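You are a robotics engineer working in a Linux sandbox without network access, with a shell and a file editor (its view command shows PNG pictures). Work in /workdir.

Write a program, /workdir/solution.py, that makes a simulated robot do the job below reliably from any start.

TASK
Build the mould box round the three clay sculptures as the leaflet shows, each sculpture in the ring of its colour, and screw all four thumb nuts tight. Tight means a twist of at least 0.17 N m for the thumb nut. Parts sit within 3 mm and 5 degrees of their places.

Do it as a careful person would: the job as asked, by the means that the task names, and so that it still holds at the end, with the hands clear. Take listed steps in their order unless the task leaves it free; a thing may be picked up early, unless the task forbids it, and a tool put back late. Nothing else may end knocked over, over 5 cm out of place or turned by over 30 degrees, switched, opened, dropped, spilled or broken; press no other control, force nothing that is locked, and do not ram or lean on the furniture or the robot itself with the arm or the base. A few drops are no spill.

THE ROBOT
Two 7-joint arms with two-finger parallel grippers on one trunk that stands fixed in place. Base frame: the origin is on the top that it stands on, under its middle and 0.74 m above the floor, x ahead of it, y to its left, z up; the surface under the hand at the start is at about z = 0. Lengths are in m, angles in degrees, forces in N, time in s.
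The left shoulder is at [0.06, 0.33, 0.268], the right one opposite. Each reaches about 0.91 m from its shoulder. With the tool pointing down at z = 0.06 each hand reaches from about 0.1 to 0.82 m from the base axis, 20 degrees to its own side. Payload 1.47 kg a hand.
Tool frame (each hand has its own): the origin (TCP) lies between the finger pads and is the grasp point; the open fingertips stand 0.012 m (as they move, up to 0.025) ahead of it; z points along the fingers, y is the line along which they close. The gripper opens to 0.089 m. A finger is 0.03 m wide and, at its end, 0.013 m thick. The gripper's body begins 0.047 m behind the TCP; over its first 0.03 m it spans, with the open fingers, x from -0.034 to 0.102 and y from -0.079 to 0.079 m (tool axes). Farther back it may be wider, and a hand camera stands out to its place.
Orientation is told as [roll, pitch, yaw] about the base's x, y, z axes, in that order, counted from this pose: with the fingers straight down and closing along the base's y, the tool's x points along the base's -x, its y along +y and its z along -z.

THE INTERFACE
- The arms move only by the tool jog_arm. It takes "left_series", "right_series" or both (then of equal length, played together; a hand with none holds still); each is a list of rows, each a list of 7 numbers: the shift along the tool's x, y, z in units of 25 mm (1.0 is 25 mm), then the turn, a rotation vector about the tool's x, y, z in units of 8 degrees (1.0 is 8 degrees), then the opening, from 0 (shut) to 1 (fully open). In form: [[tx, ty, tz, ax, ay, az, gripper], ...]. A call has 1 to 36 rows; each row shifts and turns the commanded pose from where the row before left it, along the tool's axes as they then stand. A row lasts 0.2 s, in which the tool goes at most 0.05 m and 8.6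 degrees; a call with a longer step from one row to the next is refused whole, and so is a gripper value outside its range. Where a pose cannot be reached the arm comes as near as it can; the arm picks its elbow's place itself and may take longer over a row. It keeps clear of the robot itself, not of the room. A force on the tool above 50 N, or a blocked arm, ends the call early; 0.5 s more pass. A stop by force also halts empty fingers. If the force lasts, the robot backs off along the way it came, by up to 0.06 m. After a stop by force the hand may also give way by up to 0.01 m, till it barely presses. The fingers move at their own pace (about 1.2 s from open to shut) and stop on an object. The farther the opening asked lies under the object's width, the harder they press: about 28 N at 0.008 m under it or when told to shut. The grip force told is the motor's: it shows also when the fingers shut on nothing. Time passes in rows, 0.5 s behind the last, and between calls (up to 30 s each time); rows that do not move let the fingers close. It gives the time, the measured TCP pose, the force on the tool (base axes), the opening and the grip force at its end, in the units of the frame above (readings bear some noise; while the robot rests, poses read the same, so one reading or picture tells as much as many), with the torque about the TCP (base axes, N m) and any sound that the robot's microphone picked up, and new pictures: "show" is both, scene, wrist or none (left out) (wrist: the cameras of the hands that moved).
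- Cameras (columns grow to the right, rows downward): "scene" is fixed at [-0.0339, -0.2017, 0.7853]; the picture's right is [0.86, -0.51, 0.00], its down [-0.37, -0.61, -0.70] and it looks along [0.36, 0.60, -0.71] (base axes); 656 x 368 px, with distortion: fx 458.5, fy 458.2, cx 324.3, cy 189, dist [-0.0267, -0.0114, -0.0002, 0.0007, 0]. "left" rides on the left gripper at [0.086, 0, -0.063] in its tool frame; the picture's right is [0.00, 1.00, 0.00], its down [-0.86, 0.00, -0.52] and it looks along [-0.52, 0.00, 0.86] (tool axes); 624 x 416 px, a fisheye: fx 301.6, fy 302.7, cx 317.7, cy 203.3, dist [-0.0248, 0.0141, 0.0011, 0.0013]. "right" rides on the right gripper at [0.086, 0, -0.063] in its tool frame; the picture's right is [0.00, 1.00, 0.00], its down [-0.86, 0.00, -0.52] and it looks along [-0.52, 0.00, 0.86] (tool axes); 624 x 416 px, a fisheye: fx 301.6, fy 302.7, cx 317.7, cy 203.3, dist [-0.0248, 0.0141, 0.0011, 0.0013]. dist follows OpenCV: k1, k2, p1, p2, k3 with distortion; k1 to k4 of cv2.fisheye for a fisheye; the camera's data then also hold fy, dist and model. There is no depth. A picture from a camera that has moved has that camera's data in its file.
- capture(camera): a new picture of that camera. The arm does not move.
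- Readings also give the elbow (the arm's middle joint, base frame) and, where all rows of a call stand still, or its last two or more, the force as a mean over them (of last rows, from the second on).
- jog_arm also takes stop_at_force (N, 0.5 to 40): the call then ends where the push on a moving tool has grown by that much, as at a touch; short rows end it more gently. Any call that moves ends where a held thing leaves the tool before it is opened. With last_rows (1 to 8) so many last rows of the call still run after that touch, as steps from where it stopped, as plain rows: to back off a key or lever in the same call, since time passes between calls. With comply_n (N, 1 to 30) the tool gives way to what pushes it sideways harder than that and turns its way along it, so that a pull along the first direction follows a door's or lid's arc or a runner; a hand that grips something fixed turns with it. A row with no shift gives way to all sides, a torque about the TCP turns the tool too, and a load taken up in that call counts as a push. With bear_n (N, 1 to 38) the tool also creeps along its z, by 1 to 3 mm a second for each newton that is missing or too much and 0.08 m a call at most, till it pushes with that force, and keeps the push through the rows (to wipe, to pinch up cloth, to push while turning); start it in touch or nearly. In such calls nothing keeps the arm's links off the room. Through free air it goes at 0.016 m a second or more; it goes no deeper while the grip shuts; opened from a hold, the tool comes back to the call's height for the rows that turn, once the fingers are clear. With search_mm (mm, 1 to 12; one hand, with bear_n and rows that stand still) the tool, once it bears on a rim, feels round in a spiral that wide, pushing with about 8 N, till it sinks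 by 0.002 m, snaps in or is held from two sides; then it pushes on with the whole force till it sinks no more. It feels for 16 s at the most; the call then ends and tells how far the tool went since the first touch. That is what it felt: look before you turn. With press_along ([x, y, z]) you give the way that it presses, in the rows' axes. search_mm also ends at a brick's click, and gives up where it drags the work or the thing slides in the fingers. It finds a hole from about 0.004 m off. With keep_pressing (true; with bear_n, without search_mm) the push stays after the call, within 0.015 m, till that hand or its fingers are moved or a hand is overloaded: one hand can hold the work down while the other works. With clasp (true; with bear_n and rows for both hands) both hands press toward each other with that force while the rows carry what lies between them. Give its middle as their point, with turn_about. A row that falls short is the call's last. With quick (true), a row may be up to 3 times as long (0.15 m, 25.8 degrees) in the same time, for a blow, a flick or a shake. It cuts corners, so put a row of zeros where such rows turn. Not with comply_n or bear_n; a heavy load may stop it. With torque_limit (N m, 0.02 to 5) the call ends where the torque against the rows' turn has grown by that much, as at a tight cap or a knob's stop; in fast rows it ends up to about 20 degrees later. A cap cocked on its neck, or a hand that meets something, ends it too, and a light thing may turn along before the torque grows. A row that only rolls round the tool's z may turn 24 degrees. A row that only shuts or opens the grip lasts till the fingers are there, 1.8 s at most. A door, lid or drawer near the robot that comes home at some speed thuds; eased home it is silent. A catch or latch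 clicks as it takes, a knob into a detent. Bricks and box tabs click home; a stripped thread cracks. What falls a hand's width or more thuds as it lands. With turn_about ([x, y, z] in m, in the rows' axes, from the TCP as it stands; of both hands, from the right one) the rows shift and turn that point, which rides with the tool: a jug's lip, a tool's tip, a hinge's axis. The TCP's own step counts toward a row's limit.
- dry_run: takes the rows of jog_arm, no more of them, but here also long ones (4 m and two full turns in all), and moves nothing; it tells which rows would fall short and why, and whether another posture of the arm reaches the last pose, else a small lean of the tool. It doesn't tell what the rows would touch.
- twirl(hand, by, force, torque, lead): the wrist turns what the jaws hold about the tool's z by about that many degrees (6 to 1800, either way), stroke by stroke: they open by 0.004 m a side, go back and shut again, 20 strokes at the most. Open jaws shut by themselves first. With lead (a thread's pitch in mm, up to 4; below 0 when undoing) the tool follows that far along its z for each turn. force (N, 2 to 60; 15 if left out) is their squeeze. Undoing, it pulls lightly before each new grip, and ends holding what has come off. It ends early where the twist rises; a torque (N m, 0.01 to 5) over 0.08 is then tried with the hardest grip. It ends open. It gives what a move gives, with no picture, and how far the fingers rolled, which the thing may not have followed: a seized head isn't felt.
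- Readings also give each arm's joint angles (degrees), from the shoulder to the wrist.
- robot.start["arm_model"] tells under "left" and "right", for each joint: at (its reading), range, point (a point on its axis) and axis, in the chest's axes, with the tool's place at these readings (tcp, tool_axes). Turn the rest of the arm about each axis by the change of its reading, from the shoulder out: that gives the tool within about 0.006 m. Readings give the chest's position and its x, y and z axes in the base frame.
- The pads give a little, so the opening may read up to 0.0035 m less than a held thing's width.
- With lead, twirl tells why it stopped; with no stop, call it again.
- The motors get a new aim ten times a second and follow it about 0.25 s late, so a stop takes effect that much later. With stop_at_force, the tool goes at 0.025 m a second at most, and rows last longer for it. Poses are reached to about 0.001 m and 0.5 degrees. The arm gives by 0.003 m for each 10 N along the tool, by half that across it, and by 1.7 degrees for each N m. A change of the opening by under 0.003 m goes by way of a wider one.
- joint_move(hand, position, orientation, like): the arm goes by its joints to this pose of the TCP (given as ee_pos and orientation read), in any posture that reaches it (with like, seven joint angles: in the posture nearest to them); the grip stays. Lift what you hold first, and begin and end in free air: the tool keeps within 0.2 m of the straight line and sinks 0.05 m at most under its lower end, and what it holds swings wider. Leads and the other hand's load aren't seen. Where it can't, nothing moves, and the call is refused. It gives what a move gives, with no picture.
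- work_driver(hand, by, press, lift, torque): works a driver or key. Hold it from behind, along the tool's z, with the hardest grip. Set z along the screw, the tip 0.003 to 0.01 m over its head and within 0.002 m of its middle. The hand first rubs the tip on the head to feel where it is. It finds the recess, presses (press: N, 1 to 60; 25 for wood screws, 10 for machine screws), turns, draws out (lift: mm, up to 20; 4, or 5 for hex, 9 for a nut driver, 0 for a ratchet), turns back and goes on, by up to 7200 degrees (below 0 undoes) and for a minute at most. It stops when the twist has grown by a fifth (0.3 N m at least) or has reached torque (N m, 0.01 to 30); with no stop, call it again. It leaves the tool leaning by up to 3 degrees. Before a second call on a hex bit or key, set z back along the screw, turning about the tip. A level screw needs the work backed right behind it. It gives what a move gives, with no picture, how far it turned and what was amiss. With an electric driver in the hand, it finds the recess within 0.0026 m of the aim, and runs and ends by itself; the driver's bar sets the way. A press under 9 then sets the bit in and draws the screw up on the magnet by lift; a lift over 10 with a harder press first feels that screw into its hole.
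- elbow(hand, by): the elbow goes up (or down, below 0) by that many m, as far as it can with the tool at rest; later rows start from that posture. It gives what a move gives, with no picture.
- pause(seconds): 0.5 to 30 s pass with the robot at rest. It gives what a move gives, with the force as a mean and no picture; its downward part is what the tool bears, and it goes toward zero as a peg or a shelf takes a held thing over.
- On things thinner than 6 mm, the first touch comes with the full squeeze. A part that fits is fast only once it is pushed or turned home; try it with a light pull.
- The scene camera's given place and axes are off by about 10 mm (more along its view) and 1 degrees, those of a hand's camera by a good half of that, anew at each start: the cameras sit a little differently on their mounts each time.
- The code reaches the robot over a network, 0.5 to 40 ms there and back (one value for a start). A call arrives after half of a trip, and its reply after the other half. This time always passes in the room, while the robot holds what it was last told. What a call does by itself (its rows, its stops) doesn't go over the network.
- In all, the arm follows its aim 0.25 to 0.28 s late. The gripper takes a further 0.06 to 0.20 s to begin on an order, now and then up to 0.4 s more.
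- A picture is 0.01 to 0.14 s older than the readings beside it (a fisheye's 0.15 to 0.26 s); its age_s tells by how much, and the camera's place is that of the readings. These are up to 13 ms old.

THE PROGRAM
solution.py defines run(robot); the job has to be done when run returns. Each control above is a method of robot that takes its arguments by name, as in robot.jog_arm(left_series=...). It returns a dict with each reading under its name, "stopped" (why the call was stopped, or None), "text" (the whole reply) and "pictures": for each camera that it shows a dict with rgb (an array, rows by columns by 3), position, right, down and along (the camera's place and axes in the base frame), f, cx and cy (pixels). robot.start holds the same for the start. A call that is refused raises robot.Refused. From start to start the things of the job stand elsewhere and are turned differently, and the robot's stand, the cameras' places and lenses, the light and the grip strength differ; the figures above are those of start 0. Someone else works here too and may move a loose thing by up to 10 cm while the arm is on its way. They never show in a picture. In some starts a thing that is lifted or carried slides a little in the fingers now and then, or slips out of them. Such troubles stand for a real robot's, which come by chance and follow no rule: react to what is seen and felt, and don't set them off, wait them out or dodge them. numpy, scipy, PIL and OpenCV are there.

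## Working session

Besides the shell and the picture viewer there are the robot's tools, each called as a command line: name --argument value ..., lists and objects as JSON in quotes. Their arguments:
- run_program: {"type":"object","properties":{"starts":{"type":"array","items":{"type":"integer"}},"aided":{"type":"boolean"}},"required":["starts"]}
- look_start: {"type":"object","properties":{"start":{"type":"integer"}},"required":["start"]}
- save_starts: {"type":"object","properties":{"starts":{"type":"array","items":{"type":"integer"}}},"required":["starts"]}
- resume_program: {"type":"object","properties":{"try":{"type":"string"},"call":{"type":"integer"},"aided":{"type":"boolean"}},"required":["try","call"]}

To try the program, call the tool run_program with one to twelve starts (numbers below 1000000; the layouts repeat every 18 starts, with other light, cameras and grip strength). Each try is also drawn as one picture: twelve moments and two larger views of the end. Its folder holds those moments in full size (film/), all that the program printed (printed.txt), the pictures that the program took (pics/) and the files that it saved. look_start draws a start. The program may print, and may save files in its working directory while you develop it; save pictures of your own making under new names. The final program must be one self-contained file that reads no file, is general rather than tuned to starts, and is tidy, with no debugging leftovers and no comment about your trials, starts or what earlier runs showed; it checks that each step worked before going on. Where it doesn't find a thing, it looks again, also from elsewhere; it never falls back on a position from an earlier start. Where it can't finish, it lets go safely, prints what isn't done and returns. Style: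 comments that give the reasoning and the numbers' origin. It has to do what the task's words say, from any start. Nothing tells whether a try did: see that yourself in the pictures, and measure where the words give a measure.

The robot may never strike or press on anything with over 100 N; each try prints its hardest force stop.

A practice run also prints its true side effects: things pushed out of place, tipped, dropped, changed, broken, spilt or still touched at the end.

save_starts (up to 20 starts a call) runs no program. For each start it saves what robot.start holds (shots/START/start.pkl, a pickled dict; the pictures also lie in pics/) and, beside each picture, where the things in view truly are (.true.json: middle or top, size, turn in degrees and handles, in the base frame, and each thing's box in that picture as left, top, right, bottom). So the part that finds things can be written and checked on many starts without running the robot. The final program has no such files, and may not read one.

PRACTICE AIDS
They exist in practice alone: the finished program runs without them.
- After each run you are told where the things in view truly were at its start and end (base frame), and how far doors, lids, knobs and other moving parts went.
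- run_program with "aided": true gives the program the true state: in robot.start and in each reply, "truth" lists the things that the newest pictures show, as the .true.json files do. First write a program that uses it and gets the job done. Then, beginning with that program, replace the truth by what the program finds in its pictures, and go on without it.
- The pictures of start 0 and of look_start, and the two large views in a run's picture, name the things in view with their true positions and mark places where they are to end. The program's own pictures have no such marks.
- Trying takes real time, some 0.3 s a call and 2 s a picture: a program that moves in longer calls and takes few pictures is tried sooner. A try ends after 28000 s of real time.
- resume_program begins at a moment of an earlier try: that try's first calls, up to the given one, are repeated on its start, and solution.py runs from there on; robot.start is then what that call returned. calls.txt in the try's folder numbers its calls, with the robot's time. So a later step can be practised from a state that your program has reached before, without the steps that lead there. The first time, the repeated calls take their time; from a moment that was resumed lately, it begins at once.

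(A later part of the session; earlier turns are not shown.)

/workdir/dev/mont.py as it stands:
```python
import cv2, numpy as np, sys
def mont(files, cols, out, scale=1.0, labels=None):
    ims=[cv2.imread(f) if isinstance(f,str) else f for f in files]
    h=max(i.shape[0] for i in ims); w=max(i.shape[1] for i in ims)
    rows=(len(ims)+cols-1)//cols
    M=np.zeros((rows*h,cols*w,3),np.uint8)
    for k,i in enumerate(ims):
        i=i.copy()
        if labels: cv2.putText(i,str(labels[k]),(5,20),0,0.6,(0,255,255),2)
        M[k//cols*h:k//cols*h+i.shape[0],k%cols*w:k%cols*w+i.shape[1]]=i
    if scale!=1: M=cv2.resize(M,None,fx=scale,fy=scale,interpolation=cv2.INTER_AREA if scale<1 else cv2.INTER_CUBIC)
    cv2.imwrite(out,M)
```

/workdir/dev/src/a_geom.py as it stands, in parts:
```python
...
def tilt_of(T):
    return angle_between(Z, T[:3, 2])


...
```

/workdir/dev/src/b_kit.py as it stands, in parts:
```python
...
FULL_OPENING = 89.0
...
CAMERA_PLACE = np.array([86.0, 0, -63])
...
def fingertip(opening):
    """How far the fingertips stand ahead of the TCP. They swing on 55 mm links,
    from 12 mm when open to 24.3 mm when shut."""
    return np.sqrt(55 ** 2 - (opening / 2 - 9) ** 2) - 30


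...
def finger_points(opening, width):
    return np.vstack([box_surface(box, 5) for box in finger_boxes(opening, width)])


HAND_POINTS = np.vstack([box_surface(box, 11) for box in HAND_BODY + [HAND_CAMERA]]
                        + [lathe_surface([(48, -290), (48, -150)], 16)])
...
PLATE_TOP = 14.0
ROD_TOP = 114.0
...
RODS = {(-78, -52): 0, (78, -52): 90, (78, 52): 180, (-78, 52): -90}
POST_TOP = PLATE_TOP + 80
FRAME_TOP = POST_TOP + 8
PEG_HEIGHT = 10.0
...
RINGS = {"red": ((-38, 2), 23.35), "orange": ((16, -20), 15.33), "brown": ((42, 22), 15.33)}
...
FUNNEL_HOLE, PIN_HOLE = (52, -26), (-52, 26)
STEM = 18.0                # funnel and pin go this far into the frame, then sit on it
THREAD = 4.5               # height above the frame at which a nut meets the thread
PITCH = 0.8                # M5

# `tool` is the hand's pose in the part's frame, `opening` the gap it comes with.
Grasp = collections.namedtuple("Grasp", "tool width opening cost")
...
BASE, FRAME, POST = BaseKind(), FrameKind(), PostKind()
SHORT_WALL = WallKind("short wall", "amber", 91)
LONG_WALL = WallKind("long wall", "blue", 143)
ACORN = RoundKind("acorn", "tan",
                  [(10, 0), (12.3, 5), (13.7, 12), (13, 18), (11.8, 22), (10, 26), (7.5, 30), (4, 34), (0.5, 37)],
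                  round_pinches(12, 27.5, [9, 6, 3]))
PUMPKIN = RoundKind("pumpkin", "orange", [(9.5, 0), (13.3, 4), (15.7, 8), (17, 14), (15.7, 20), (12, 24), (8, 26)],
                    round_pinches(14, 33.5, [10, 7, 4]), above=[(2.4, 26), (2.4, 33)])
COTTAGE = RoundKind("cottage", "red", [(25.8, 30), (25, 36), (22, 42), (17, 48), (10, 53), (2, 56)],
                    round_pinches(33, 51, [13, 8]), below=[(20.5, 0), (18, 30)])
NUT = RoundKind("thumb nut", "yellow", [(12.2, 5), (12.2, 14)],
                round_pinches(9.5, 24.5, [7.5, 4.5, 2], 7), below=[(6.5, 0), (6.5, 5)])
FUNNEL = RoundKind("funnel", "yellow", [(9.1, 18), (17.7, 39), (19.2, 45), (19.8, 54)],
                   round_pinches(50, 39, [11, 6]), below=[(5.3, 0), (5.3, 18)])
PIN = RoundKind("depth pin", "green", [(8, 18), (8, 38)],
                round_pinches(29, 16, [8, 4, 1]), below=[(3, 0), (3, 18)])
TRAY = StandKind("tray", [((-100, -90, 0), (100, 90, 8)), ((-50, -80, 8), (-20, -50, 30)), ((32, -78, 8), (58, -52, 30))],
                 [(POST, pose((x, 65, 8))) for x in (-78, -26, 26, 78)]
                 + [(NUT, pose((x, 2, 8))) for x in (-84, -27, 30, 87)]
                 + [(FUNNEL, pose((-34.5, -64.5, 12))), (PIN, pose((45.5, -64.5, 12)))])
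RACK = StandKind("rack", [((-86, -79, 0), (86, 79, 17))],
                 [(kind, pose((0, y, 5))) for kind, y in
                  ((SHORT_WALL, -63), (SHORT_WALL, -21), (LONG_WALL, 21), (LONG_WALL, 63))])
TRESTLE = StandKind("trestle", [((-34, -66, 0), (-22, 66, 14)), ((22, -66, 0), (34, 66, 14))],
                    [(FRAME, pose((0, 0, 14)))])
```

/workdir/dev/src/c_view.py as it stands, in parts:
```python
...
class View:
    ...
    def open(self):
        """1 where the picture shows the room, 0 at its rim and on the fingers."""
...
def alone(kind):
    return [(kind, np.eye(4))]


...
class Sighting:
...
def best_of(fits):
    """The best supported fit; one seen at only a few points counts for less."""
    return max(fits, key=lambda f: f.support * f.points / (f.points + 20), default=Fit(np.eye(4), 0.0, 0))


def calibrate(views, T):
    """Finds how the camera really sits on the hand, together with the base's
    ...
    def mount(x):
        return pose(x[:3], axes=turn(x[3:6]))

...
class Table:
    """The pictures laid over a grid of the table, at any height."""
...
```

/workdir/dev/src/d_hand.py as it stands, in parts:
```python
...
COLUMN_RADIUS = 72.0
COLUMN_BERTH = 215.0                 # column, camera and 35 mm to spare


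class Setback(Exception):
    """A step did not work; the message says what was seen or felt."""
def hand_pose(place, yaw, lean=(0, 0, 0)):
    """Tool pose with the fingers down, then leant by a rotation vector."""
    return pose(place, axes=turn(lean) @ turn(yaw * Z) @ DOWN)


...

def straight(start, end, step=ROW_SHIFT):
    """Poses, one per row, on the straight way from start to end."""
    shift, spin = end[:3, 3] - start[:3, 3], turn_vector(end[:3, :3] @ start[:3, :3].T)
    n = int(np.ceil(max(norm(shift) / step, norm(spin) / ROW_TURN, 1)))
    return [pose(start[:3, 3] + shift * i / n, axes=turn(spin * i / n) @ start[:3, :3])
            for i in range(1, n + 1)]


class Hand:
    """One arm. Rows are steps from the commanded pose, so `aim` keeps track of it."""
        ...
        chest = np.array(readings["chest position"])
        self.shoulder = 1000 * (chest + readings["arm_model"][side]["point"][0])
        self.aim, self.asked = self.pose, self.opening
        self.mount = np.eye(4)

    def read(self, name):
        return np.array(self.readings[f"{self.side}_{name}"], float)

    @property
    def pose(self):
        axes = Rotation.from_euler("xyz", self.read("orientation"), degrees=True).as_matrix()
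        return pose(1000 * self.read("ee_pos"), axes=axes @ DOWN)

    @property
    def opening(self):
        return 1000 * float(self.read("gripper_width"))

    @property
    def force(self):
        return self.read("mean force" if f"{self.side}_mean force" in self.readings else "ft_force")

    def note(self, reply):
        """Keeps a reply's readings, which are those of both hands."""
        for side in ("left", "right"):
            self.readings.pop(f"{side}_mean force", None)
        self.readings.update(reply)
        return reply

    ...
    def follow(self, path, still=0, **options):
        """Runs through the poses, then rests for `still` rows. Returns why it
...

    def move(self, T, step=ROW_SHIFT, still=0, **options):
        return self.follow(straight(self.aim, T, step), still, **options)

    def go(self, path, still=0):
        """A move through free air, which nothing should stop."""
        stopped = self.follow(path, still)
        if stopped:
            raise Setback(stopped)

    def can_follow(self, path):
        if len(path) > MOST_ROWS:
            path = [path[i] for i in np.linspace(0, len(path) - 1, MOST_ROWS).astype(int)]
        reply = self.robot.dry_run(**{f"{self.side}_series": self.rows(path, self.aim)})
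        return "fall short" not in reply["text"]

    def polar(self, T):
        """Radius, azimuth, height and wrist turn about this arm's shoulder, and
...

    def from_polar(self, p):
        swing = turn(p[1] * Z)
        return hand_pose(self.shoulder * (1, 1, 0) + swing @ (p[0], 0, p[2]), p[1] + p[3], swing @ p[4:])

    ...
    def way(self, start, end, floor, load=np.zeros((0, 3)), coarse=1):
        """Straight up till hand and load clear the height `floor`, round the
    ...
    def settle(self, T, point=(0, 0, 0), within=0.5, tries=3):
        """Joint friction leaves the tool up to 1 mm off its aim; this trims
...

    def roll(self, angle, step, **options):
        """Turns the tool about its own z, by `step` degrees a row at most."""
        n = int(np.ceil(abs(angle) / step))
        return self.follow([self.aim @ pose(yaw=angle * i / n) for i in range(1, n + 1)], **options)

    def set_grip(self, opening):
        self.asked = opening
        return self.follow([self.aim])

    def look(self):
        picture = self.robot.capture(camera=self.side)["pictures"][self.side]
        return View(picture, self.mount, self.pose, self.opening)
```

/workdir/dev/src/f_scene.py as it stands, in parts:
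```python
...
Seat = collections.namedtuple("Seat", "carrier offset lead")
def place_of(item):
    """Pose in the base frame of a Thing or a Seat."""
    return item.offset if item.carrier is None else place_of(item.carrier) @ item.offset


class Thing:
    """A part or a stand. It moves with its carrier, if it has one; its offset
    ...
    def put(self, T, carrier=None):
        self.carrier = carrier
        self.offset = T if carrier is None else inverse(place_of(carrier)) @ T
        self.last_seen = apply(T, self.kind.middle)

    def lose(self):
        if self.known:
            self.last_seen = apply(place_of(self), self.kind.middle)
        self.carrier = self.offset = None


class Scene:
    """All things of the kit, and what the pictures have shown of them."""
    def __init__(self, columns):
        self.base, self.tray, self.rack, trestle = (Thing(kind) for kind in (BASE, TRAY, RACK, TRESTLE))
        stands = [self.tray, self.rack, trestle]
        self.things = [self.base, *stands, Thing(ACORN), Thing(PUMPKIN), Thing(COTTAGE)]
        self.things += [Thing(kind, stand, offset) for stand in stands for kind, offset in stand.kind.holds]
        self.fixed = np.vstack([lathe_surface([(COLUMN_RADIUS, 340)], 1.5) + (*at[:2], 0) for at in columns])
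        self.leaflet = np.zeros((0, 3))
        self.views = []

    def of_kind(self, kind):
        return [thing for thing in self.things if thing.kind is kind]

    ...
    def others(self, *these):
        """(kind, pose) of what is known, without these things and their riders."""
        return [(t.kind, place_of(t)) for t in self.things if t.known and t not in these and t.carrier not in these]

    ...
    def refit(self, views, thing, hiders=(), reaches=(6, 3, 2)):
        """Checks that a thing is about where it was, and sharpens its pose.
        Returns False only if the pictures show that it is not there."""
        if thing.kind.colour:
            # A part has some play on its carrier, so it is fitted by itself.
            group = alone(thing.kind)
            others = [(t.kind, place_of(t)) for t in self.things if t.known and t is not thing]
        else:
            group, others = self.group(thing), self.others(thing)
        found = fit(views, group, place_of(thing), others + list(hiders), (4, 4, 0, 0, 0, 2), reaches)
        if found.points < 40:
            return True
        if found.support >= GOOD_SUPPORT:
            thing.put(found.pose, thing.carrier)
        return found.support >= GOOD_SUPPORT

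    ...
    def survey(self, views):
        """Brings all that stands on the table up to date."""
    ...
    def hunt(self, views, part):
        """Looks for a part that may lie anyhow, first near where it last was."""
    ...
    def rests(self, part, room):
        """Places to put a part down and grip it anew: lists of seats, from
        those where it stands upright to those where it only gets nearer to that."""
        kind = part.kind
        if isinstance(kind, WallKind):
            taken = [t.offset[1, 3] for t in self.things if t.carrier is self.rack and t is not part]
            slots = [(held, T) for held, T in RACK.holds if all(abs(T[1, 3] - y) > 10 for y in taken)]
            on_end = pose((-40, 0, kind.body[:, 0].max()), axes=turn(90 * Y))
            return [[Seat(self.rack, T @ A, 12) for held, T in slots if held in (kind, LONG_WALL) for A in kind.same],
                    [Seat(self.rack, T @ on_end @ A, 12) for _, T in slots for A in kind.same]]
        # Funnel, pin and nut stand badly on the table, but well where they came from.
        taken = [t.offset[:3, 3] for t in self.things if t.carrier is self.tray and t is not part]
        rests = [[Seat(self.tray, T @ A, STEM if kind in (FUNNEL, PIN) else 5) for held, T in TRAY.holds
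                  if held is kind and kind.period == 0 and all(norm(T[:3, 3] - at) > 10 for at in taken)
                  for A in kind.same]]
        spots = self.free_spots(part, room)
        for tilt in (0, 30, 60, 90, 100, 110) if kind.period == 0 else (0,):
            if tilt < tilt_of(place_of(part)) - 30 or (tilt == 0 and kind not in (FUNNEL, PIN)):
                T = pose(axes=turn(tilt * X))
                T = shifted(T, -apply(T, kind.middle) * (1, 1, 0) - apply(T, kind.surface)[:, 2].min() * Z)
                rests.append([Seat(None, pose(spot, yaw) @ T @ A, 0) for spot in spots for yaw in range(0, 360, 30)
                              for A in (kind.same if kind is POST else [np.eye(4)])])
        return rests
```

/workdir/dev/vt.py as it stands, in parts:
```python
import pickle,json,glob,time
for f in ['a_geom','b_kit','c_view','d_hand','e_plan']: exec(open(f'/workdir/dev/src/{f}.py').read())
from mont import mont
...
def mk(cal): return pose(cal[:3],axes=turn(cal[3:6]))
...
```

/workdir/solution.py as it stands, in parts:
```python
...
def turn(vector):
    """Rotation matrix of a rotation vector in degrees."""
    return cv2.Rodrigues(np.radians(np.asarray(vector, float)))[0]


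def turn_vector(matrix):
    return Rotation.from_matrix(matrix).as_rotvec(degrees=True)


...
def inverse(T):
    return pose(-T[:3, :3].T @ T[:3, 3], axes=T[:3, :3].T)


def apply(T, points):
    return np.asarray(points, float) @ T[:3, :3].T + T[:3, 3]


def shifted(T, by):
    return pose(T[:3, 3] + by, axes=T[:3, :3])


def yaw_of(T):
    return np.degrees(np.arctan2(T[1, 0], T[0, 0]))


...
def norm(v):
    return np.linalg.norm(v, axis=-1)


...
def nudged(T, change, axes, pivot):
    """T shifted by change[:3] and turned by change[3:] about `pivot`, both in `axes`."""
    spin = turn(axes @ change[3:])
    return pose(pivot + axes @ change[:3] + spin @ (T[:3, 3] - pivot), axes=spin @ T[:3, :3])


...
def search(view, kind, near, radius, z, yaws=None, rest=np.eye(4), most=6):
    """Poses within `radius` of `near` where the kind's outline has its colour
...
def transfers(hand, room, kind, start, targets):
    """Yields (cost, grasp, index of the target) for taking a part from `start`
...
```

```bash
cd /workdir/dev; sed -i 's/^STEM = 18.0 .*/STEM = 20.0                # funnel and pin reach this far below the frame'"'"'s top/' src/b_kit.py
python3 - <<'E'
s=open('src/f_scene.py').read()
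s=s.replace("        if found.points < 40:\n            return True","        if found.points < 20:\n            return True")
s=s.replace("Seat(self.tray, T @ A, STEM if kind in (FUNNEL, PIN) else 5)","Seat(self.tray, T @ A, STEM)")
s=s.replace('''            on_end = pose((-40, 0, kind.body[:, 0].max()), axes=turn(90 * Y))
            return [[Seat(self.rack, T @ A, 12) for held, T in slots if held in (kind, LONG_WALL) for A in kind.same],
                    [Seat(self.rack, T @ on_end @ A, 12) for _, T in slots for A in kind.same]]
''','''            on_end = pose((-40, 0, kind.body[:, 0].max()), axes=turn(90 * Y))
            return [[Seat(self.rack, T @ A, SLOT) for held, T in slots if held in (kind, LONG_WALL) for A in kind.same],
                    [Seat(self.rack, T @ on_end @ A, SLOT) for _, T in slots for A in kind.same
                     if part.carrier is not self.rack]]
''')
open('src/f_scene.py','w').write(s)
s=open('src/b_kit.py').read()
s=s.replace("PITCH = 0.8                # M5\n","PITCH = 0.8                # M5\nSLOT = 12.0                # depth of the rack's slots\n")
open('src/b_kit.py','w').write(s)
s=open('src/d_hand.py').read()
a=s.index("    def move("); b=s.index("    def go(")
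s=s[:a]+s[b:]
s=s.replace('''    def can_follow(''','''    def feel(self, *poses, force=TOUCH, still=1):
        """Goes slowly through the poses and stops at a touch. Returns whether it touched."""
        path = [self.aim]
        for T in poses:
            path += straight(path[-1], T, 10)
        stopped = self.follow(path[1:], still, stop_at_force=force)
        if stopped and "force on the tool changed" not in stopped:
            raise Setback(stopped)
        return bool(stopped)

    def can_follow(''')
s=s.replace('''COLUMN_BERTH = 215.0                 # column, camera and 35 mm to spare
''','''COLUMN_BERTH = 215.0                 # column, camera and 35 mm to spare
TOUCH = 7.0                          # N; a greater push would shove the loose base
''')
s=s.replace('''def straight(''','''def raised(T, height, load=np.zeros((0, 3))):
    """The tool pose above or below T at which the lowest point of the hand and
    its load is at this height."""
    lowest = apply(T, np.vstack([HAND_POINTS, finger_points(0, 0), load]))[:, 2].min()
    return shifted(T, (height - lowest) * Z)


def level_with(T, other):
    return shifted(T, (other[2, 3] - T[2, 3]) * Z)


def straight(''')
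s=s.replace('''    def note(self, reply):''','''    @property
    def twist(self):
        return self.polar(self.aim)[3]

    def note(self, reply):''')
a=s.index("    def roll("); b=s.index("    def set_grip(")
s=s[:a]+'''    def rolling(self, twist, step):
        """Poses that turn the upright tool to this twist, `step` degrees a row at most."""
        angle = self.twist - twist
        n = int(abs(angle) / step) + 1
        return [self.aim @ pose(yaw=angle * i / n) for i in range(1, n + 1)]

'''+s[b:]
open('src/d_hand.py','w').write(s)
E
cat > src/g_job.py <<'E'


# ---------------------------------------------------------------- the job

SEATED = 1.5               # mm that a part may seem to be above its seat
TIGHT = 0.25               # N m; 0.17 is asked, and the reading is good to 0.03
NUT_WIDTH, NUT_OPENING = 24.5, 36.0
MOST_SETBACKS = 8          # in one step of the leaflet

Plan = collections.namedtuple("Plan", "cost grasp seat")


class Job:
    """The left arm does the work, as the kit lies on its side of the table."""

    def __init__(self, robot):
        self.robot, readings = robot, dict(robot.start)
        self.hand, self.idle = Hand(robot, "left", readings), Hand(robot, "right", readings)
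        self.scene = Scene([self.hand.shoulder, self.idle.shoulder, (0, 0)])

    # ------------------------------------------------------------ looking

    def look_at(self, point, height, twist):
        """A picture from `height` above the table with the point well clear
        of the fingers, or None if the arm cannot get there."""
        hand, floor = self.hand, self.scene.floor()
        T = hand.upright((point[0], point[1], height + CAMERA_PLACE[2]), twist)
        T = shifted(T, (0.3 * height - CAMERA_PLACE[0]) * T[:3, 0])
        if not hand.can_follow(hand.way(hand.aim, T, floor, coarse=4)):
            return None
        hand.asked = FULL_OPENING
        hand.go(hand.way(hand.aim, T, floor), still=4)
        return hand.look()

    def overview(self, attempt):
        """Pictures of the whole working area from high up, each attempt with
        the hand turned another way."""
        hand, twist = self.hand, (-180, -100, -260)[attempt % 3]
        azimuths = (55, 5, -45) if hand.polar(hand.aim)[1] > 5 else (-45, 5, 55)
        views = [self.look_at(hand.shoulder + turn(a * Z) @ (380, 0, 0), 340, twist) for a in azimuths]
        return [view for view in views if view]

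    def look_round(self, point):
        """Close pictures of a point from four sides."""
        twists = (-60, -140, -220, -300) if self.hand.twist > -180 else (-300, -220, -140, -60)
        views = [self.look_at(point, self.scene.floor() + 90, twist) for twist in twists]
        return [view for view in views if view]

    def prepare(self):
        """Gets the idle arm out of the way, calibrates the camera and finds the kit."""
        idle, views = self.idle, []
        idle.follow(idle.way(idle.aim, idle.from_polar(np.array([330, -45, 350, -90, 0, 0, 0])), 200))
        for attempt in range(3):
            views += self.overview(attempt)
            # Uncalibrated pictures disagree by some pixels, so one is fitted at a time.
            found = best_of(fit([view], alone(BASE), T @ A, (), (10, 10, 10, 1, 1, 5), (12, 8, 4, 2))
                            for T in Table(views).search(alone(BASE), 3) for A in BASE.alike for view in views)
            if found.support < 0.6:
                continue
            views += self.look_round(found.pose[:3, 3])
            self.hand.mount, found = calibrate(views, pose(found.pose[:3, 3] * (1, 1, 0), yaw_of(found.pose)))
            if found.support >= 0.6:
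                self.scene.base.put(found.pose)
                self.scene.survey(views)
                return
        raise Setback("the base was not found")

    def look_again(self, part, seats, attempt):
        """After a setback: sees what has moved, and where the part is. Returns
        its seat if it is there after all."""
        scene = self.scene
        views = self.overview(attempt)
        scene.survey(views)
        if part.known or scene.hunt(views, part) or part.last_seen is not None:
            views += self.look_round(apply(place_of(part), part.kind.middle) if part.known else part.last_seen)
            scene.survey(views)
        if part.known and part.carrier in (scene.tray, scene.rack, scene.trestle) and scene.refit(views, part):
            return None
        part.lose()
        for seat in seats[::len(part.kind.same)]:
            if self.confirm(views, part, seat):
                return seat
        if not scene.hunt(views, part):
            raise Setback(f"the {part.kind.name} was not found")
        return None

    def confirm(self, views, part, seat, blind=False):
        """Whether the pictures show the part in its seat; `blind` is the answer
        if they show too little of it."""
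        kind, home = part.kind, place_of(seat)
        found = fit(views, alone(kind), home, self.scene.others(part), (3, 3, 3, 2, 2, 2), (7, 4, 2))
        off = apply(found.pose, kind.middle) - apply(home, kind.middle)
        if kind is NUT:
            off[2] -= np.clip(off[2], -THREAD, 0)
        if found.points < 20:
            there, off = blind, np.zeros(3)
        else:
            there = found.support >= 0.35 and norm(off) < 2.5
        if there:
            part.put(home, seat.carrier)
        return there

    # ------------------------------------------------------------ planning

    def plan(self, part, seats, room, worst=np.inf, helps=lambda seat: True):
        """The easiest grasp that takes the part to one of the seats and that
        the arm can follow all the way, or None."""
        hand, start, floor = self.hand, place_of(part), self.scene.floor()
        targets, refused, judged = [place_of(seat) for seat in seats], [], {}
        for cost, grasp, i in transfers(hand, room, part.kind, start, targets) if seats else ():
            if cost > worst or len(refused) > 14 or len(judged) > 60:
                break
            pick, place = start @ grasp.tool, targets[i] @ grasp.tool
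            if any(np.abs(T[:3, :3] - bad[:3, :3]).max() < 0.2 and norm(T[:3, 3] - bad[:3, 3]) < 20
                   for T in (pick, place) for bad in refused):
                continue
            if i not in judged:
                judged[i] = helps(seats[i])
            if not judged[i]:
                continue
            load = apply(inverse(grasp.tool), part.kind.surface[::7])
            there, on = hand.way(hand.aim, pick, floor, coarse=4), hand.way(pick, place, floor, load, coarse=4)
            if hand.can_follow(there + on):
                return Plan(cost, grasp, seats[i])
            refused.append(place if hand.can_follow(there) else pick)
        return None

    def effort(self, kind, start, seats, room):
        """The cost of the easiest transfer, without asking the arm."""
        return next(transfers(self.hand, room, kind, start, [place_of(seat) for seat in seats]), [np.inf])[0]

    def choose(self, part, seats):
        """A plan straight to a seat if there is a fair one, else to a rest."""
        kind, room, fair = part.kind, self.scene.room(part), 24

        def helps(rest):
            T = place_of(rest)
            if 20 < tilt_of(T) < 160:
                return True
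            elsewhere = norm(apply(T, kind.middle) - apply(place_of(part), kind.middle)) > 10
            return elsewhere and self.effort(kind, T, seats, room) < fair

        plan = self.plan(part, seats, room, fair)
        for rests in [] if plan else self.scene.rests(part, room):
            plan = plan or self.plan(part, rests, room, helps=helps)
        plan = plan or self.plan(part, seats, room)
        if not plan:
            raise Setback(f"no way was found to grip the {kind.name}")
        return plan

    # ------------------------------------------------------------ handling

    def hover(self, part, grasp):
        """Brings the open hand over the part and looks whether it is still there."""
        hand, scene = self.hand, self.scene
        # No loose thing stands higher than 90, wherever it may have been put.
        height = max(95, apply(place_of(part), part.kind.surface)[:, 2].max() + 10)
        hand.asked = grasp.opening
        hand.go(hand.way(hand.aim, raised(place_of(part) @ grasp.tool, height), scene.floor()), still=4)
        views = [hand.look()]
        for thing in (part.carrier, part):
            if thing and not scene.refit(views, thing, reaches=(10, 5, 3, 2)):
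                raise Setback(f"the {thing.kind.name} is not where it was")

    def pick(self, part, grasp):
        """Grips the part below the hand. Returns its pose in the tool frame."""
        hand, pick = self.hand, place_of(part) @ grasp.tool
        if hand.feel(level_with(pick, hand.aim), pick) and hand.pose[2, 3] - pick[2, 3] > 2:
            raise Setback(f"the fingers touched something above the {part.kind.name}")
        hand.settle(pick, within=0.9)
        hand.set_grip(0)
        if abs(hand.opening - grasp.width) > 3.5:
            raise Setback(f"the grip on the {part.kind.name} is {hand.opening:.0f} mm wide")
        # The pads centre and square the part; within their plane it stays as it was.
        off = inverse(hand.pose) @ pick
        return pose(off[:3, 3] * (1, 0, 1), axes=turn(turn_vector(off[:3, :3]) * Y)) @ inverse(grasp.tool)

    def carry(self, part, held, seat):
        """Draws the part off its peg or out of its slot and takes it over the seat."""
        hand, floor = self.hand, self.scene.floor()
        load = apply(held, part.kind.surface[::7])
        if hand.feel(shifted(hand.aim, STEM * Z), force=2 * TOUCH, still=0):
            raise Setback(f"the {part.kind.name} is stuck")
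        hand.go(hand.way(hand.aim, raised(place_of(seat) @ inverse(held), floor, load), floor, load), still=4)

    def see_held(self, part, held, seat):
        """Looks how the part has slid in the fingers and whether the seat has
        moved. Returns the part's pose in the tool frame."""
        hand, kind, scene = self.hand, part.kind, self.scene
        if hand.opening < 2:
            raise Setback("the held thing left the tool")
        views = [hand.look()]
        if seat.carrier and not scene.refit(views, seat.carrier, [(kind, hand.pose @ held)], (4, 3, 2)):
            raise Setback(f"the {seat.carrier.kind.name} is not where it was")
        # Between the pads a part can only turn, or slide, and that mostly down.
        pads = hand.pose @ pose((0, 0, fingertip(hand.opening) - 10))
        spread = (0.8, 0.3, 3, 0.5, 2 if kind is NUT else 4, 0.5)
        slips = np.array([(0, 0, 0, 0, 0, 0), (0, 0, 4, 0, 0, 0), (0, 0, 0, 0, 5, 0), (0, 0, 0, 0, -5, 0)])
        starts = [nudged(hand.pose @ held, slip, pads[:3, :3], pads[:3, 3]) for slip in slips]
        fits = [fit(views, alone(kind), T, scene.others(part), spread, (8, 5, 3, 2), pads) for T in starts]
        found = fits[0] if fits[0].support > best_of(fits).support - 0.1 else best_of(fits)
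        return inverse(hand.pose) @ found.pose if found.support > 0.35 else held

    def insert(self, part, held, seat):
        """Lowers the held part into its seat, by sight and then by touch."""
        hand, middle = self.hand, part.kind.middle

        def gap():
            return apply(hand.pose @ held, middle)[2] - apply(place_of(seat), middle)[2]

        def push(force=TOUCH):
            hand.feel(shifted(hand.aim, -(gap() + 4) * Z), force=force, still=2)
            return gap() < (SEATED if seat.lead else 6)

        for attempt in range(4):
            held = self.see_held(part, held, seat)
            if attempt and gap() < seat.lead - 3:
                # It is in, and as far as it goes unless a firmer push helps.
                return gap() < SEATED or push() or push(2 * TOUCH)
            above = shifted(place_of(seat) @ inverse(held), (seat.lead + 5) * Z)
            high = max(above, hand.aim, key=lambda T: T[2, 3])
            if not hand.feel(level_with(hand.aim, high), level_with(above, high), above):
                hand.settle(above, held[:3, 3])
                if push():
                    return True
            if attempt and abs(gap() - seat.lead) < 3:
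                hand.follow([hand.aim], still=2, bear_n=6, search_mm=4, press_along=(-hand.aim[2, :3]).tolist())
                if push():
                    return True
        raise Setback(f"the {part.kind.name} does not go into its place")

    def withdraw(self, opening):
        """Lets go and rises clear of everything."""
        hand = self.hand
        hand.set_grip(opening)
        off = straight(hand.aim, shifted(hand.aim, 20 * Z), 10)
        clear = max(raised(hand.aim, self.scene.floor()), off[-1], key=lambda T: T[2, 3])
        hand.follow(off + straight(off[-1], clear), still=3)

    def put_back(self, part, held, origin, grasp):
        """Returns a part that is still held to where it came from."""
        hand = self.hand
        if abs(hand.opening - grasp.width) < 3.5:
            try:
                self.carry(part, held, origin)
                self.insert(part, held, origin)
                part.put(place_of(origin), origin.carrier)
            except Setback:
                hand.follow(straight(hand.aim, shifted(hand.aim, -hand.aim[2, 3] * Z), 10), stop_at_force=3)
        part.last_seen = hand.pose[:3, 3]

    def transfer(self, part, seats):
        """Takes the part to a seat or, failing that, to a rest. Returns which."""
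        for _ in range(3):
            plan, planned = self.choose(part, seats), place_of(part)
            self.hover(part, plan.grasp)
            if norm(place_of(part)[:3, 3] - planned[:3, 3]) < 5:
                break
        origin, held = Seat(part.carrier, part.offset, STEM if part.carrier else 0), None
        try:
            held = self.pick(part, plan.grasp)
            part.lose()
            self.carry(part, held, plan.seat)
            self.insert(part, held, plan.seat)
            part.put(place_of(plan.seat), plan.seat.carrier)
        except Setback:
            if held is not None:
                self.put_back(part, held, origin, plan.grasp)
            raise
        finally:
            self.withdraw(plan.grasp.opening)
        if not self.confirm([self.hand.look()], part, plan.seat, blind=True):
            part.lose()
            raise Setback(f"the {part.kind.name} does not sit as it should")
        return plan.seat

    # ------------------------------------------------------------ screwing

    def stroke_ends(self):
        """The twists between which the upright hand can roll where it is."""
        hand = self.hand
        return [next((twist for twist in np.linspace(most, hand.twist, 11)
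                      if hand.can_follow(hand.rolling(twist, 20))), hand.twist) for most in (-30, -330)]

    def run_down(self):
        """Turns the nut between the fingers clockwise, in long strokes, till it bears."""
        hand, turned = self.hand, 0
        first, last = self.stroke_ends()
        needed = 360 * THREAD / PITCH
        while first - last > 45 and turned < needed + 900:
            if hand.twist - last < 45:
                hand.set_grip(NUT_OPENING)
                hand.go(hand.rolling(first, 23.9))
            hand.set_grip(0)
            if abs(hand.opening - NUT_WIDTH) > 3.5:
                raise Setback("the thumb nut is not between the fingers")
            # A light push starts the thread. Fast strokes stop late, so the last turn is slower.
            options = {"bear_n": 3} if turned < 200 else {}
            turned += hand.twist - last
            if hand.follow(hand.rolling(last, 23.9 if turned < needed - 360 else 10), torque_limit=0.12, **options):
                return

    def tighten(self, nut):
        hand = self.hand
        # The fingers keep their height, and still cover the nut when it is down.
        grip = place_of(nut)[:3, 3] + fingertip(NUT_WIDTH) * Z
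        twist = next((t for t in (-180, -150, -210, -120, -240, -90, -270) if hand.can_follow(
            hand.way(hand.aim, hand.upright(grip, t), self.scene.floor(), coarse=4))), None)
        if twist is None:
            raise Setback("the thumb nut is out of reach of the upright hand")
        grip, hand.asked = hand.upright(grip, twist), NUT_OPENING + 4
        try:
            hand.go(hand.way(hand.aim, shifted(grip, 20 * Z), self.scene.floor()))
            if hand.feel(grip):
                raise Setback("the fingers touched something above the thumb nut")
            hand.settle(grip)
            self.run_down()
            for _ in range(4):
                reply = hand.note(self.robot.twirl(hand=hand.side, by=1080, force=20, torque=TIGHT, lead=PITCH))
                hand.aim, stopped = hand.pose, reply["stopped"] or ""
                if stopped:
                    break
        finally:
            self.withdraw(NUT_OPENING + 4)
        if "twist" not in stopped and "too hard" not in stopped:
            raise Setback(f"the thumb nut did not get tight ({stopped})")

    # ------------------------------------------------------------ the leaflet's steps

    def fit_part(self, part, seats):
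        """Gets the part into one of the seats, whatever happens on the way."""
        unsure = not part.known
        for attempt in range(MOST_SETBACKS):
            try:
                seat = self.look_again(part, seats, attempt - 1) if unsure else None
                seat, unsure = seat or self.transfer(part, seats), False
                if any(seat is goal for goal in seats):
                    if part.kind is NUT:
                        self.tighten(part)
                    return seat
            except Setback as setback:
                print(f"{part.kind.name}: {setback}")
                unsure = True
        raise Setback(f"the {part.kind.name} could not be fitted")

    def fill(self, kind, carrier, places, lead):
        """Puts a part of this kind in each of the places, the easiest first."""
        waiting = self.scene.of_kind(kind)
        seats = [Seat(carrier, T @ A, lead) for T in places for A in kind.same]
        while waiting:
            part = min(waiting, key=lambda p: self.effort(kind, place_of(p), seats, self.scene.room(p)) if p.known else np.inf)
            taken = apply(self.fit_part(part, seats).offset, kind.middle)
            waiting.remove(part)
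            seats = [seat for seat in seats if norm(apply(seat.offset, kind.middle) - taken) > 10]

    def steps(self):
        """The leaflet's steps as (kind, what it goes on, places there, lead)."""
        base, frame = self.scene.base, self.scene.of_kind(FRAME)[0]
        sculptures = ((ACORN, "brown"), (PUMPKIN, "orange"), (COTTAGE, "red"))
        return [*((kind, base, [pose((*RINGS[ring][0], PLATE_TOP))], PEG_HEIGHT) for kind, ring in sculptures),
                (POST, base, [pose((*rod, PLATE_TOP), yaw) for rod, yaw in RODS.items()], ROD_TOP - PLATE_TOP),
                (SHORT_WALL, base, [pose((x, 0, PLATE_TOP), 90) for x in (-78, 78)], POST_TOP - PLATE_TOP),
                (LONG_WALL, base, [pose((0, y, PLATE_TOP)) for y in (-52, 52)], POST_TOP - PLATE_TOP),
                (FRAME, base, [pose((0, 0, POST_TOP))], ROD_TOP - POST_TOP),
                (NUT, base, [pose((*rod, FRAME_TOP + THREAD)) for rod in RODS], ROD_TOP - FRAME_TOP - THREAD),
                (FUNNEL, frame, [pose((*FUNNEL_HOLE, 8 - STEM))], STEM),
                (PIN, frame, [pose((*PIN_HOLE, 8 - STEM))], STEM)]


def run(robot):
    job = Job(robot)
    steps = job.steps()
    try:
        job.prepare()
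        while steps:
            job.fill(*steps[0])
            del steps[0]
        print("The mould box is built.")
    except (Setback, robot.Refused) as trouble:
        print(f"Stopped, as {trouble}. Not done: {', '.join(step[0].name for step in steps)}.")
E
python3 - <<'E'
s=open('/workdir/dev/src/d_hand.py').read()
s=s.replace('''    def from_polar(''','''    def upright(self, place, twist):
        return hand_pose(place, self.polar(hand_pose(place, 0))[1] + twist)

    def from_polar(''')
open('/workdir/dev/src/d_hand.py','w').write(s)
s=open('/workdir/dev/src/f_scene.py').read()
s=s.replace('''        self.base, self.tray, self.rack, trestle = (Thing(kind) for kind in (BASE, TRAY, RACK, TRESTLE))
        stands = [self.tray, self.rack, trestle]''','''        self.base, self.tray, self.rack, self.trestle = (Thing(kind) for kind in (BASE, TRAY, RACK, TRESTLE))
        stands = [self.tray, self.rack, self.trestle]''')
open('/workdir/dev/src/f_scene.py','w').write(s)
E
cat > mk.sh <<'E'
#!/bin/bash
# mk.sh [dev files...] : no argument = clean build
cd /workdir/dev; cat src/[a-g]_*.py "$@" > ../solution.py; python3 -m py_compile ../solution.py
E
cat > spy.py <<'E'


import pickle as _pk, time as _time, traceback as _tb
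np.set_printoptions(suppress=True, precision=2, linewidth=220, legacy='1.25')
_log = open('log.txt', 'w'); _looks = open('looks.pkl', 'wb')
def log(*a): print(*a, file=_log, flush=True)
NAMES={'mould box base':BASE,'clay cottage':COTTAGE,'clay pumpkin':PUMPKIN,'clay acorn':ACORN,'corner post':POST,'short wall':SHORT_WALL,'long wall':LONG_WALL,'clamp frame':FRAME,'pouring funnel':FUNNEL,'depth pin':PIN,'thumb nut':NUT}
class Spy:
    def __init__(s, robot): s.r = robot; s.start = robot.start; s.Refused = robot.Refused; s.n = 0; s.truth = None; s.clock = 0
    def __getattr__(s, name):
        f = getattr(s.r, name)
        def call(**k):
            r = f(**k); s.n += 1
            if name == 'capture': s.truth = r.get('truth'); s.pic = r['pictures'][k['camera']]; log(f'  #{s.n} capture')
            elif name == 'dry_run':
                if 'every row' not in r['text']: log(f'  #{s.n} dry', r['text'][:230].replace('\n', ' | '))
            else:
                side = k.get('hand') or ('right' if 'right_series' in k else 'left'); s.clock = r['clock']
                o = ' '.join((f'{a[0].upper()}{len(b)}' if a.endswith('series') else f'{a[:6]}={b}') for a, b in k.items() if a != 'press_along')
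                g = lambda key: np.array(r[side + '_' + key])
                log(f'  #{s.n} {r["clock"]:.0f}s {name[:5]} {o} p{(g("ee_pos")*1000).round(1)} o{g("orientation")} F{np.array(r.get(side+"_mean force", g("ft_force"))).round(1)} T{g("wrist_torque")[2]} w{g("gripper_width")*1000:.1f}',
                    ('STOP ' + r['stopped'].split('; the comm')[0].replace('the force on the tool changed by as much as was asked','force').replace('stopped in ','').replace('(left hand)','')) if r['stopped'] else '',
                    {a: b for a, b in r.items() if a not in ('stopped', 'text', 'clock', 'pictures', 'truth', 'chest position', 'chest axes', 'stops so far') and a.split('_', 1)[-1] not in ('ee_pos', 'orientation', 'ft_force', 'wrist_torque', 'gripper_width', 'gripper_force', 'joint angles', 'elbow', 'mean force') and 'joints allow' not in a and not a.startswith('stopped in')} or '')
            return r
        return call
SPY = None; JOB = None
def desc(kind, T):
    P = apply(T, kind.surface); mid = apply(T, (kind.surface.min(0) + kind.surface.max(0)) / 2)
    s = f'{kind.name} {mid.round(1)} yaw {yaw_of(T):.1f} tilt {tilt_of(T):.1f}'
    ts = [t for t in SPY.truth or [] if NAMES.get(t['name']) is kind]
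    if ts:
        t = min(ts, key=lambda t: norm(np.array(t['centre']) * 1000 - mid)); e = mid - np.array(t['centre']) * 1000
        s += f' | err {e.round(1)} yaw {t["yaw"]} tilt {t["tilt"]}' if kind is not NUT or norm(e) < 20 else ''
    return s
def wrapm(cls, name, after=None, before=None):
    f = getattr(cls, name)
    def g(self, *a, **k):
        if before: before(self, *a, **k)
        r = f(self, *a, **k)
        if after: after(r, self, *a, **k)
        return r
    setattr(cls, name, g)
_fit = fit; LAST = []
def fit(*a, **k):
    r = _fit(*a, **k); LAST.append(r); del LAST[:-8]; return r
def _looked(v, hand):
    v.n = SPY.n
    _pk.dump(dict(n=SPY.n, tool=v.tool, opening=v.opening, mount=hand.mount, truth=SPY.truth, things=[(t.kind.name, place_of(t) if t.known else None, t.carrier.kind.name if t.carrier else None) for t in JOB.scene.things]), _looks); _looks.flush()
wrapm(Hand, 'look', _looked)
sup = lambda f: f'{f.support:.2f}/{f.points}'
wrapm(Scene, 'refit', lambda r, s, views, t, *a, **k: log('refit', r, sup(LAST[-1]), desc(t.kind, LAST[-1].pose)))
wrapm(Scene, 'find', lambda r, s, views, t: log('find', r, [sup(f) for f in LAST[-4:]], desc(t.kind, place_of(t)) if r else t.kind.name))
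wrapm(Scene, 'hunt', lambda r, s, views, t: log('HUNT', r, [sup(f) for f in LAST[-4:]], desc(t.kind, place_of(t)) if r else [(x['centre'], x['tilt']) for x in SPY.truth or [] if NAMES.get(x['name']) is t.kind]))
wrapm(Job, 'confirm', lambda r, j, views, p, seat, **k: log('confirm', r, sup(LAST[-1]), 'off', (apply(LAST[-1].pose, p.kind.middle) - apply(place_of(seat), p.kind.middle)).round(1), desc(p.kind, place_of(seat))))
def _held(r, j, p, held, seat):
    d = r @ inverse(held); log('held', [sup(f) for f in LAST[-4:]], 'moved', (r[:3, 3] - held[:3, 3]).round(1), turn_vector(d[:3, :3]).round(1), desc(p.kind, j.hand.pose @ r))
wrapm(Job, 'see_held', _held)
wrapm(Job, 'choose', lambda r, j, p, seats: log(f'PLAN {p.kind.name} cost {r.cost:.1f}', 'goal' if any(r.seat is s for s in seats) else f'REST tilt {tilt_of(place_of(r.seat)):.0f}', j.hand.polar(place_of(p) @ r.grasp.tool).round(), j.hand.polar(place_of(r.seat) @ r.grasp.tool).round()))
wrapm(Job, 'insert', lambda r, j, p, held, seat: log('INSERTED', p.kind.name, r, (apply(j.hand.pose @ held, p.kind.middle) - apply(place_of(seat), p.kind.middle)).round(1)))
wrapm(Job, 'prepare', lambda r, j: log('mount', j.hand.mount[:3, 3], turn_vector(j.hand.mount[:3, :3])))
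wrapm(Job, 'stroke_ends', lambda r, j: log('stroke ends', r))
wrapm(Job, 'fit_part', lambda r, j, p, seats: log(f'DONE {p.kind.name} {SPY.clock:.0f}s cpu {_time.process_time():.0f}'))
wrapm(Setback, '__init__', lambda r, e, *a: log('SETBACK', *a))
wrapm(Job, '__init__', lambda r, j, robot: globals().update(JOB=j))
_run = run
def run(robot):
    global SPY
    SPY = Spy(robot)
    try: _run(SPY)
    except Exception: log(_tb.format_exc()); print(_tb.format_exc()[-400:])
E
sed -i "s/for f in \['a_geom','b_kit','c_view','d_hand','e_plan'\]: exec(open(f'\/workdir\/dev\/src\/{f}.py').read())/for f in sorted(glob.glob('\/workdir\/dev\/src\/*.py')): exec(compile(open(f).read(),f,'exec'))/" vt.py; head -3 vt.py; ./mk.sh spy.py; python3 -m pyflakes ../solution.py 2>/dev/null | head
```

```text
import pickle,json,glob,time
for f in sorted(glob.glob('/workdir/dev/src/*.py')): exec(compile(open(f).read(),f,'exec'))
from mont import mont
```

```bash
cd /workdir; ls dev dev/src runs; wc -l dev/src/*.py dev/spy.py solution.py; cat dev/mk.sh
```

```text
dev:
ba1.py
ba2.py
cal1.pkl
cal2.pkl
col.py
devlib.py
e1.py
e2.py
e3.py
e4.py
e5.py
geo.py
lib0.py
meas.py
mk.sh
mont.py
spy.py
src
t1.py
t2.py
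t3.py
t4.py
t5.py
vt.py

dev/src:
a_geom.py
b_kit.py
c_view.py
d_hand.py
e_plan.py
f_scene.py
g_job.py

runs:
002_start0
003_start0
004_start3
005_start3
006_start1
008_start1
009_start1
010_start12
010_start14
010_start4
011_start12
012_start4
   143 dev/src/a_geom.py
   268 dev/src/b_kit.py
   384 dev/src/c_view.py
   212 dev/src/d_hand.py
    77 dev/src/e_plan.py
   171 dev/src/f_scene.py
   380 dev/src/g_job.py
    70 dev/spy.py
  1705 solution.py
  3410 total
#!/bin/bash
# mk.sh [dev files...] : no argument = clean build
cd /workdir/dev; cat src/[a-g]_*.py "$@" > ../solution.py; python3 -m py_compile ../solution.py
```

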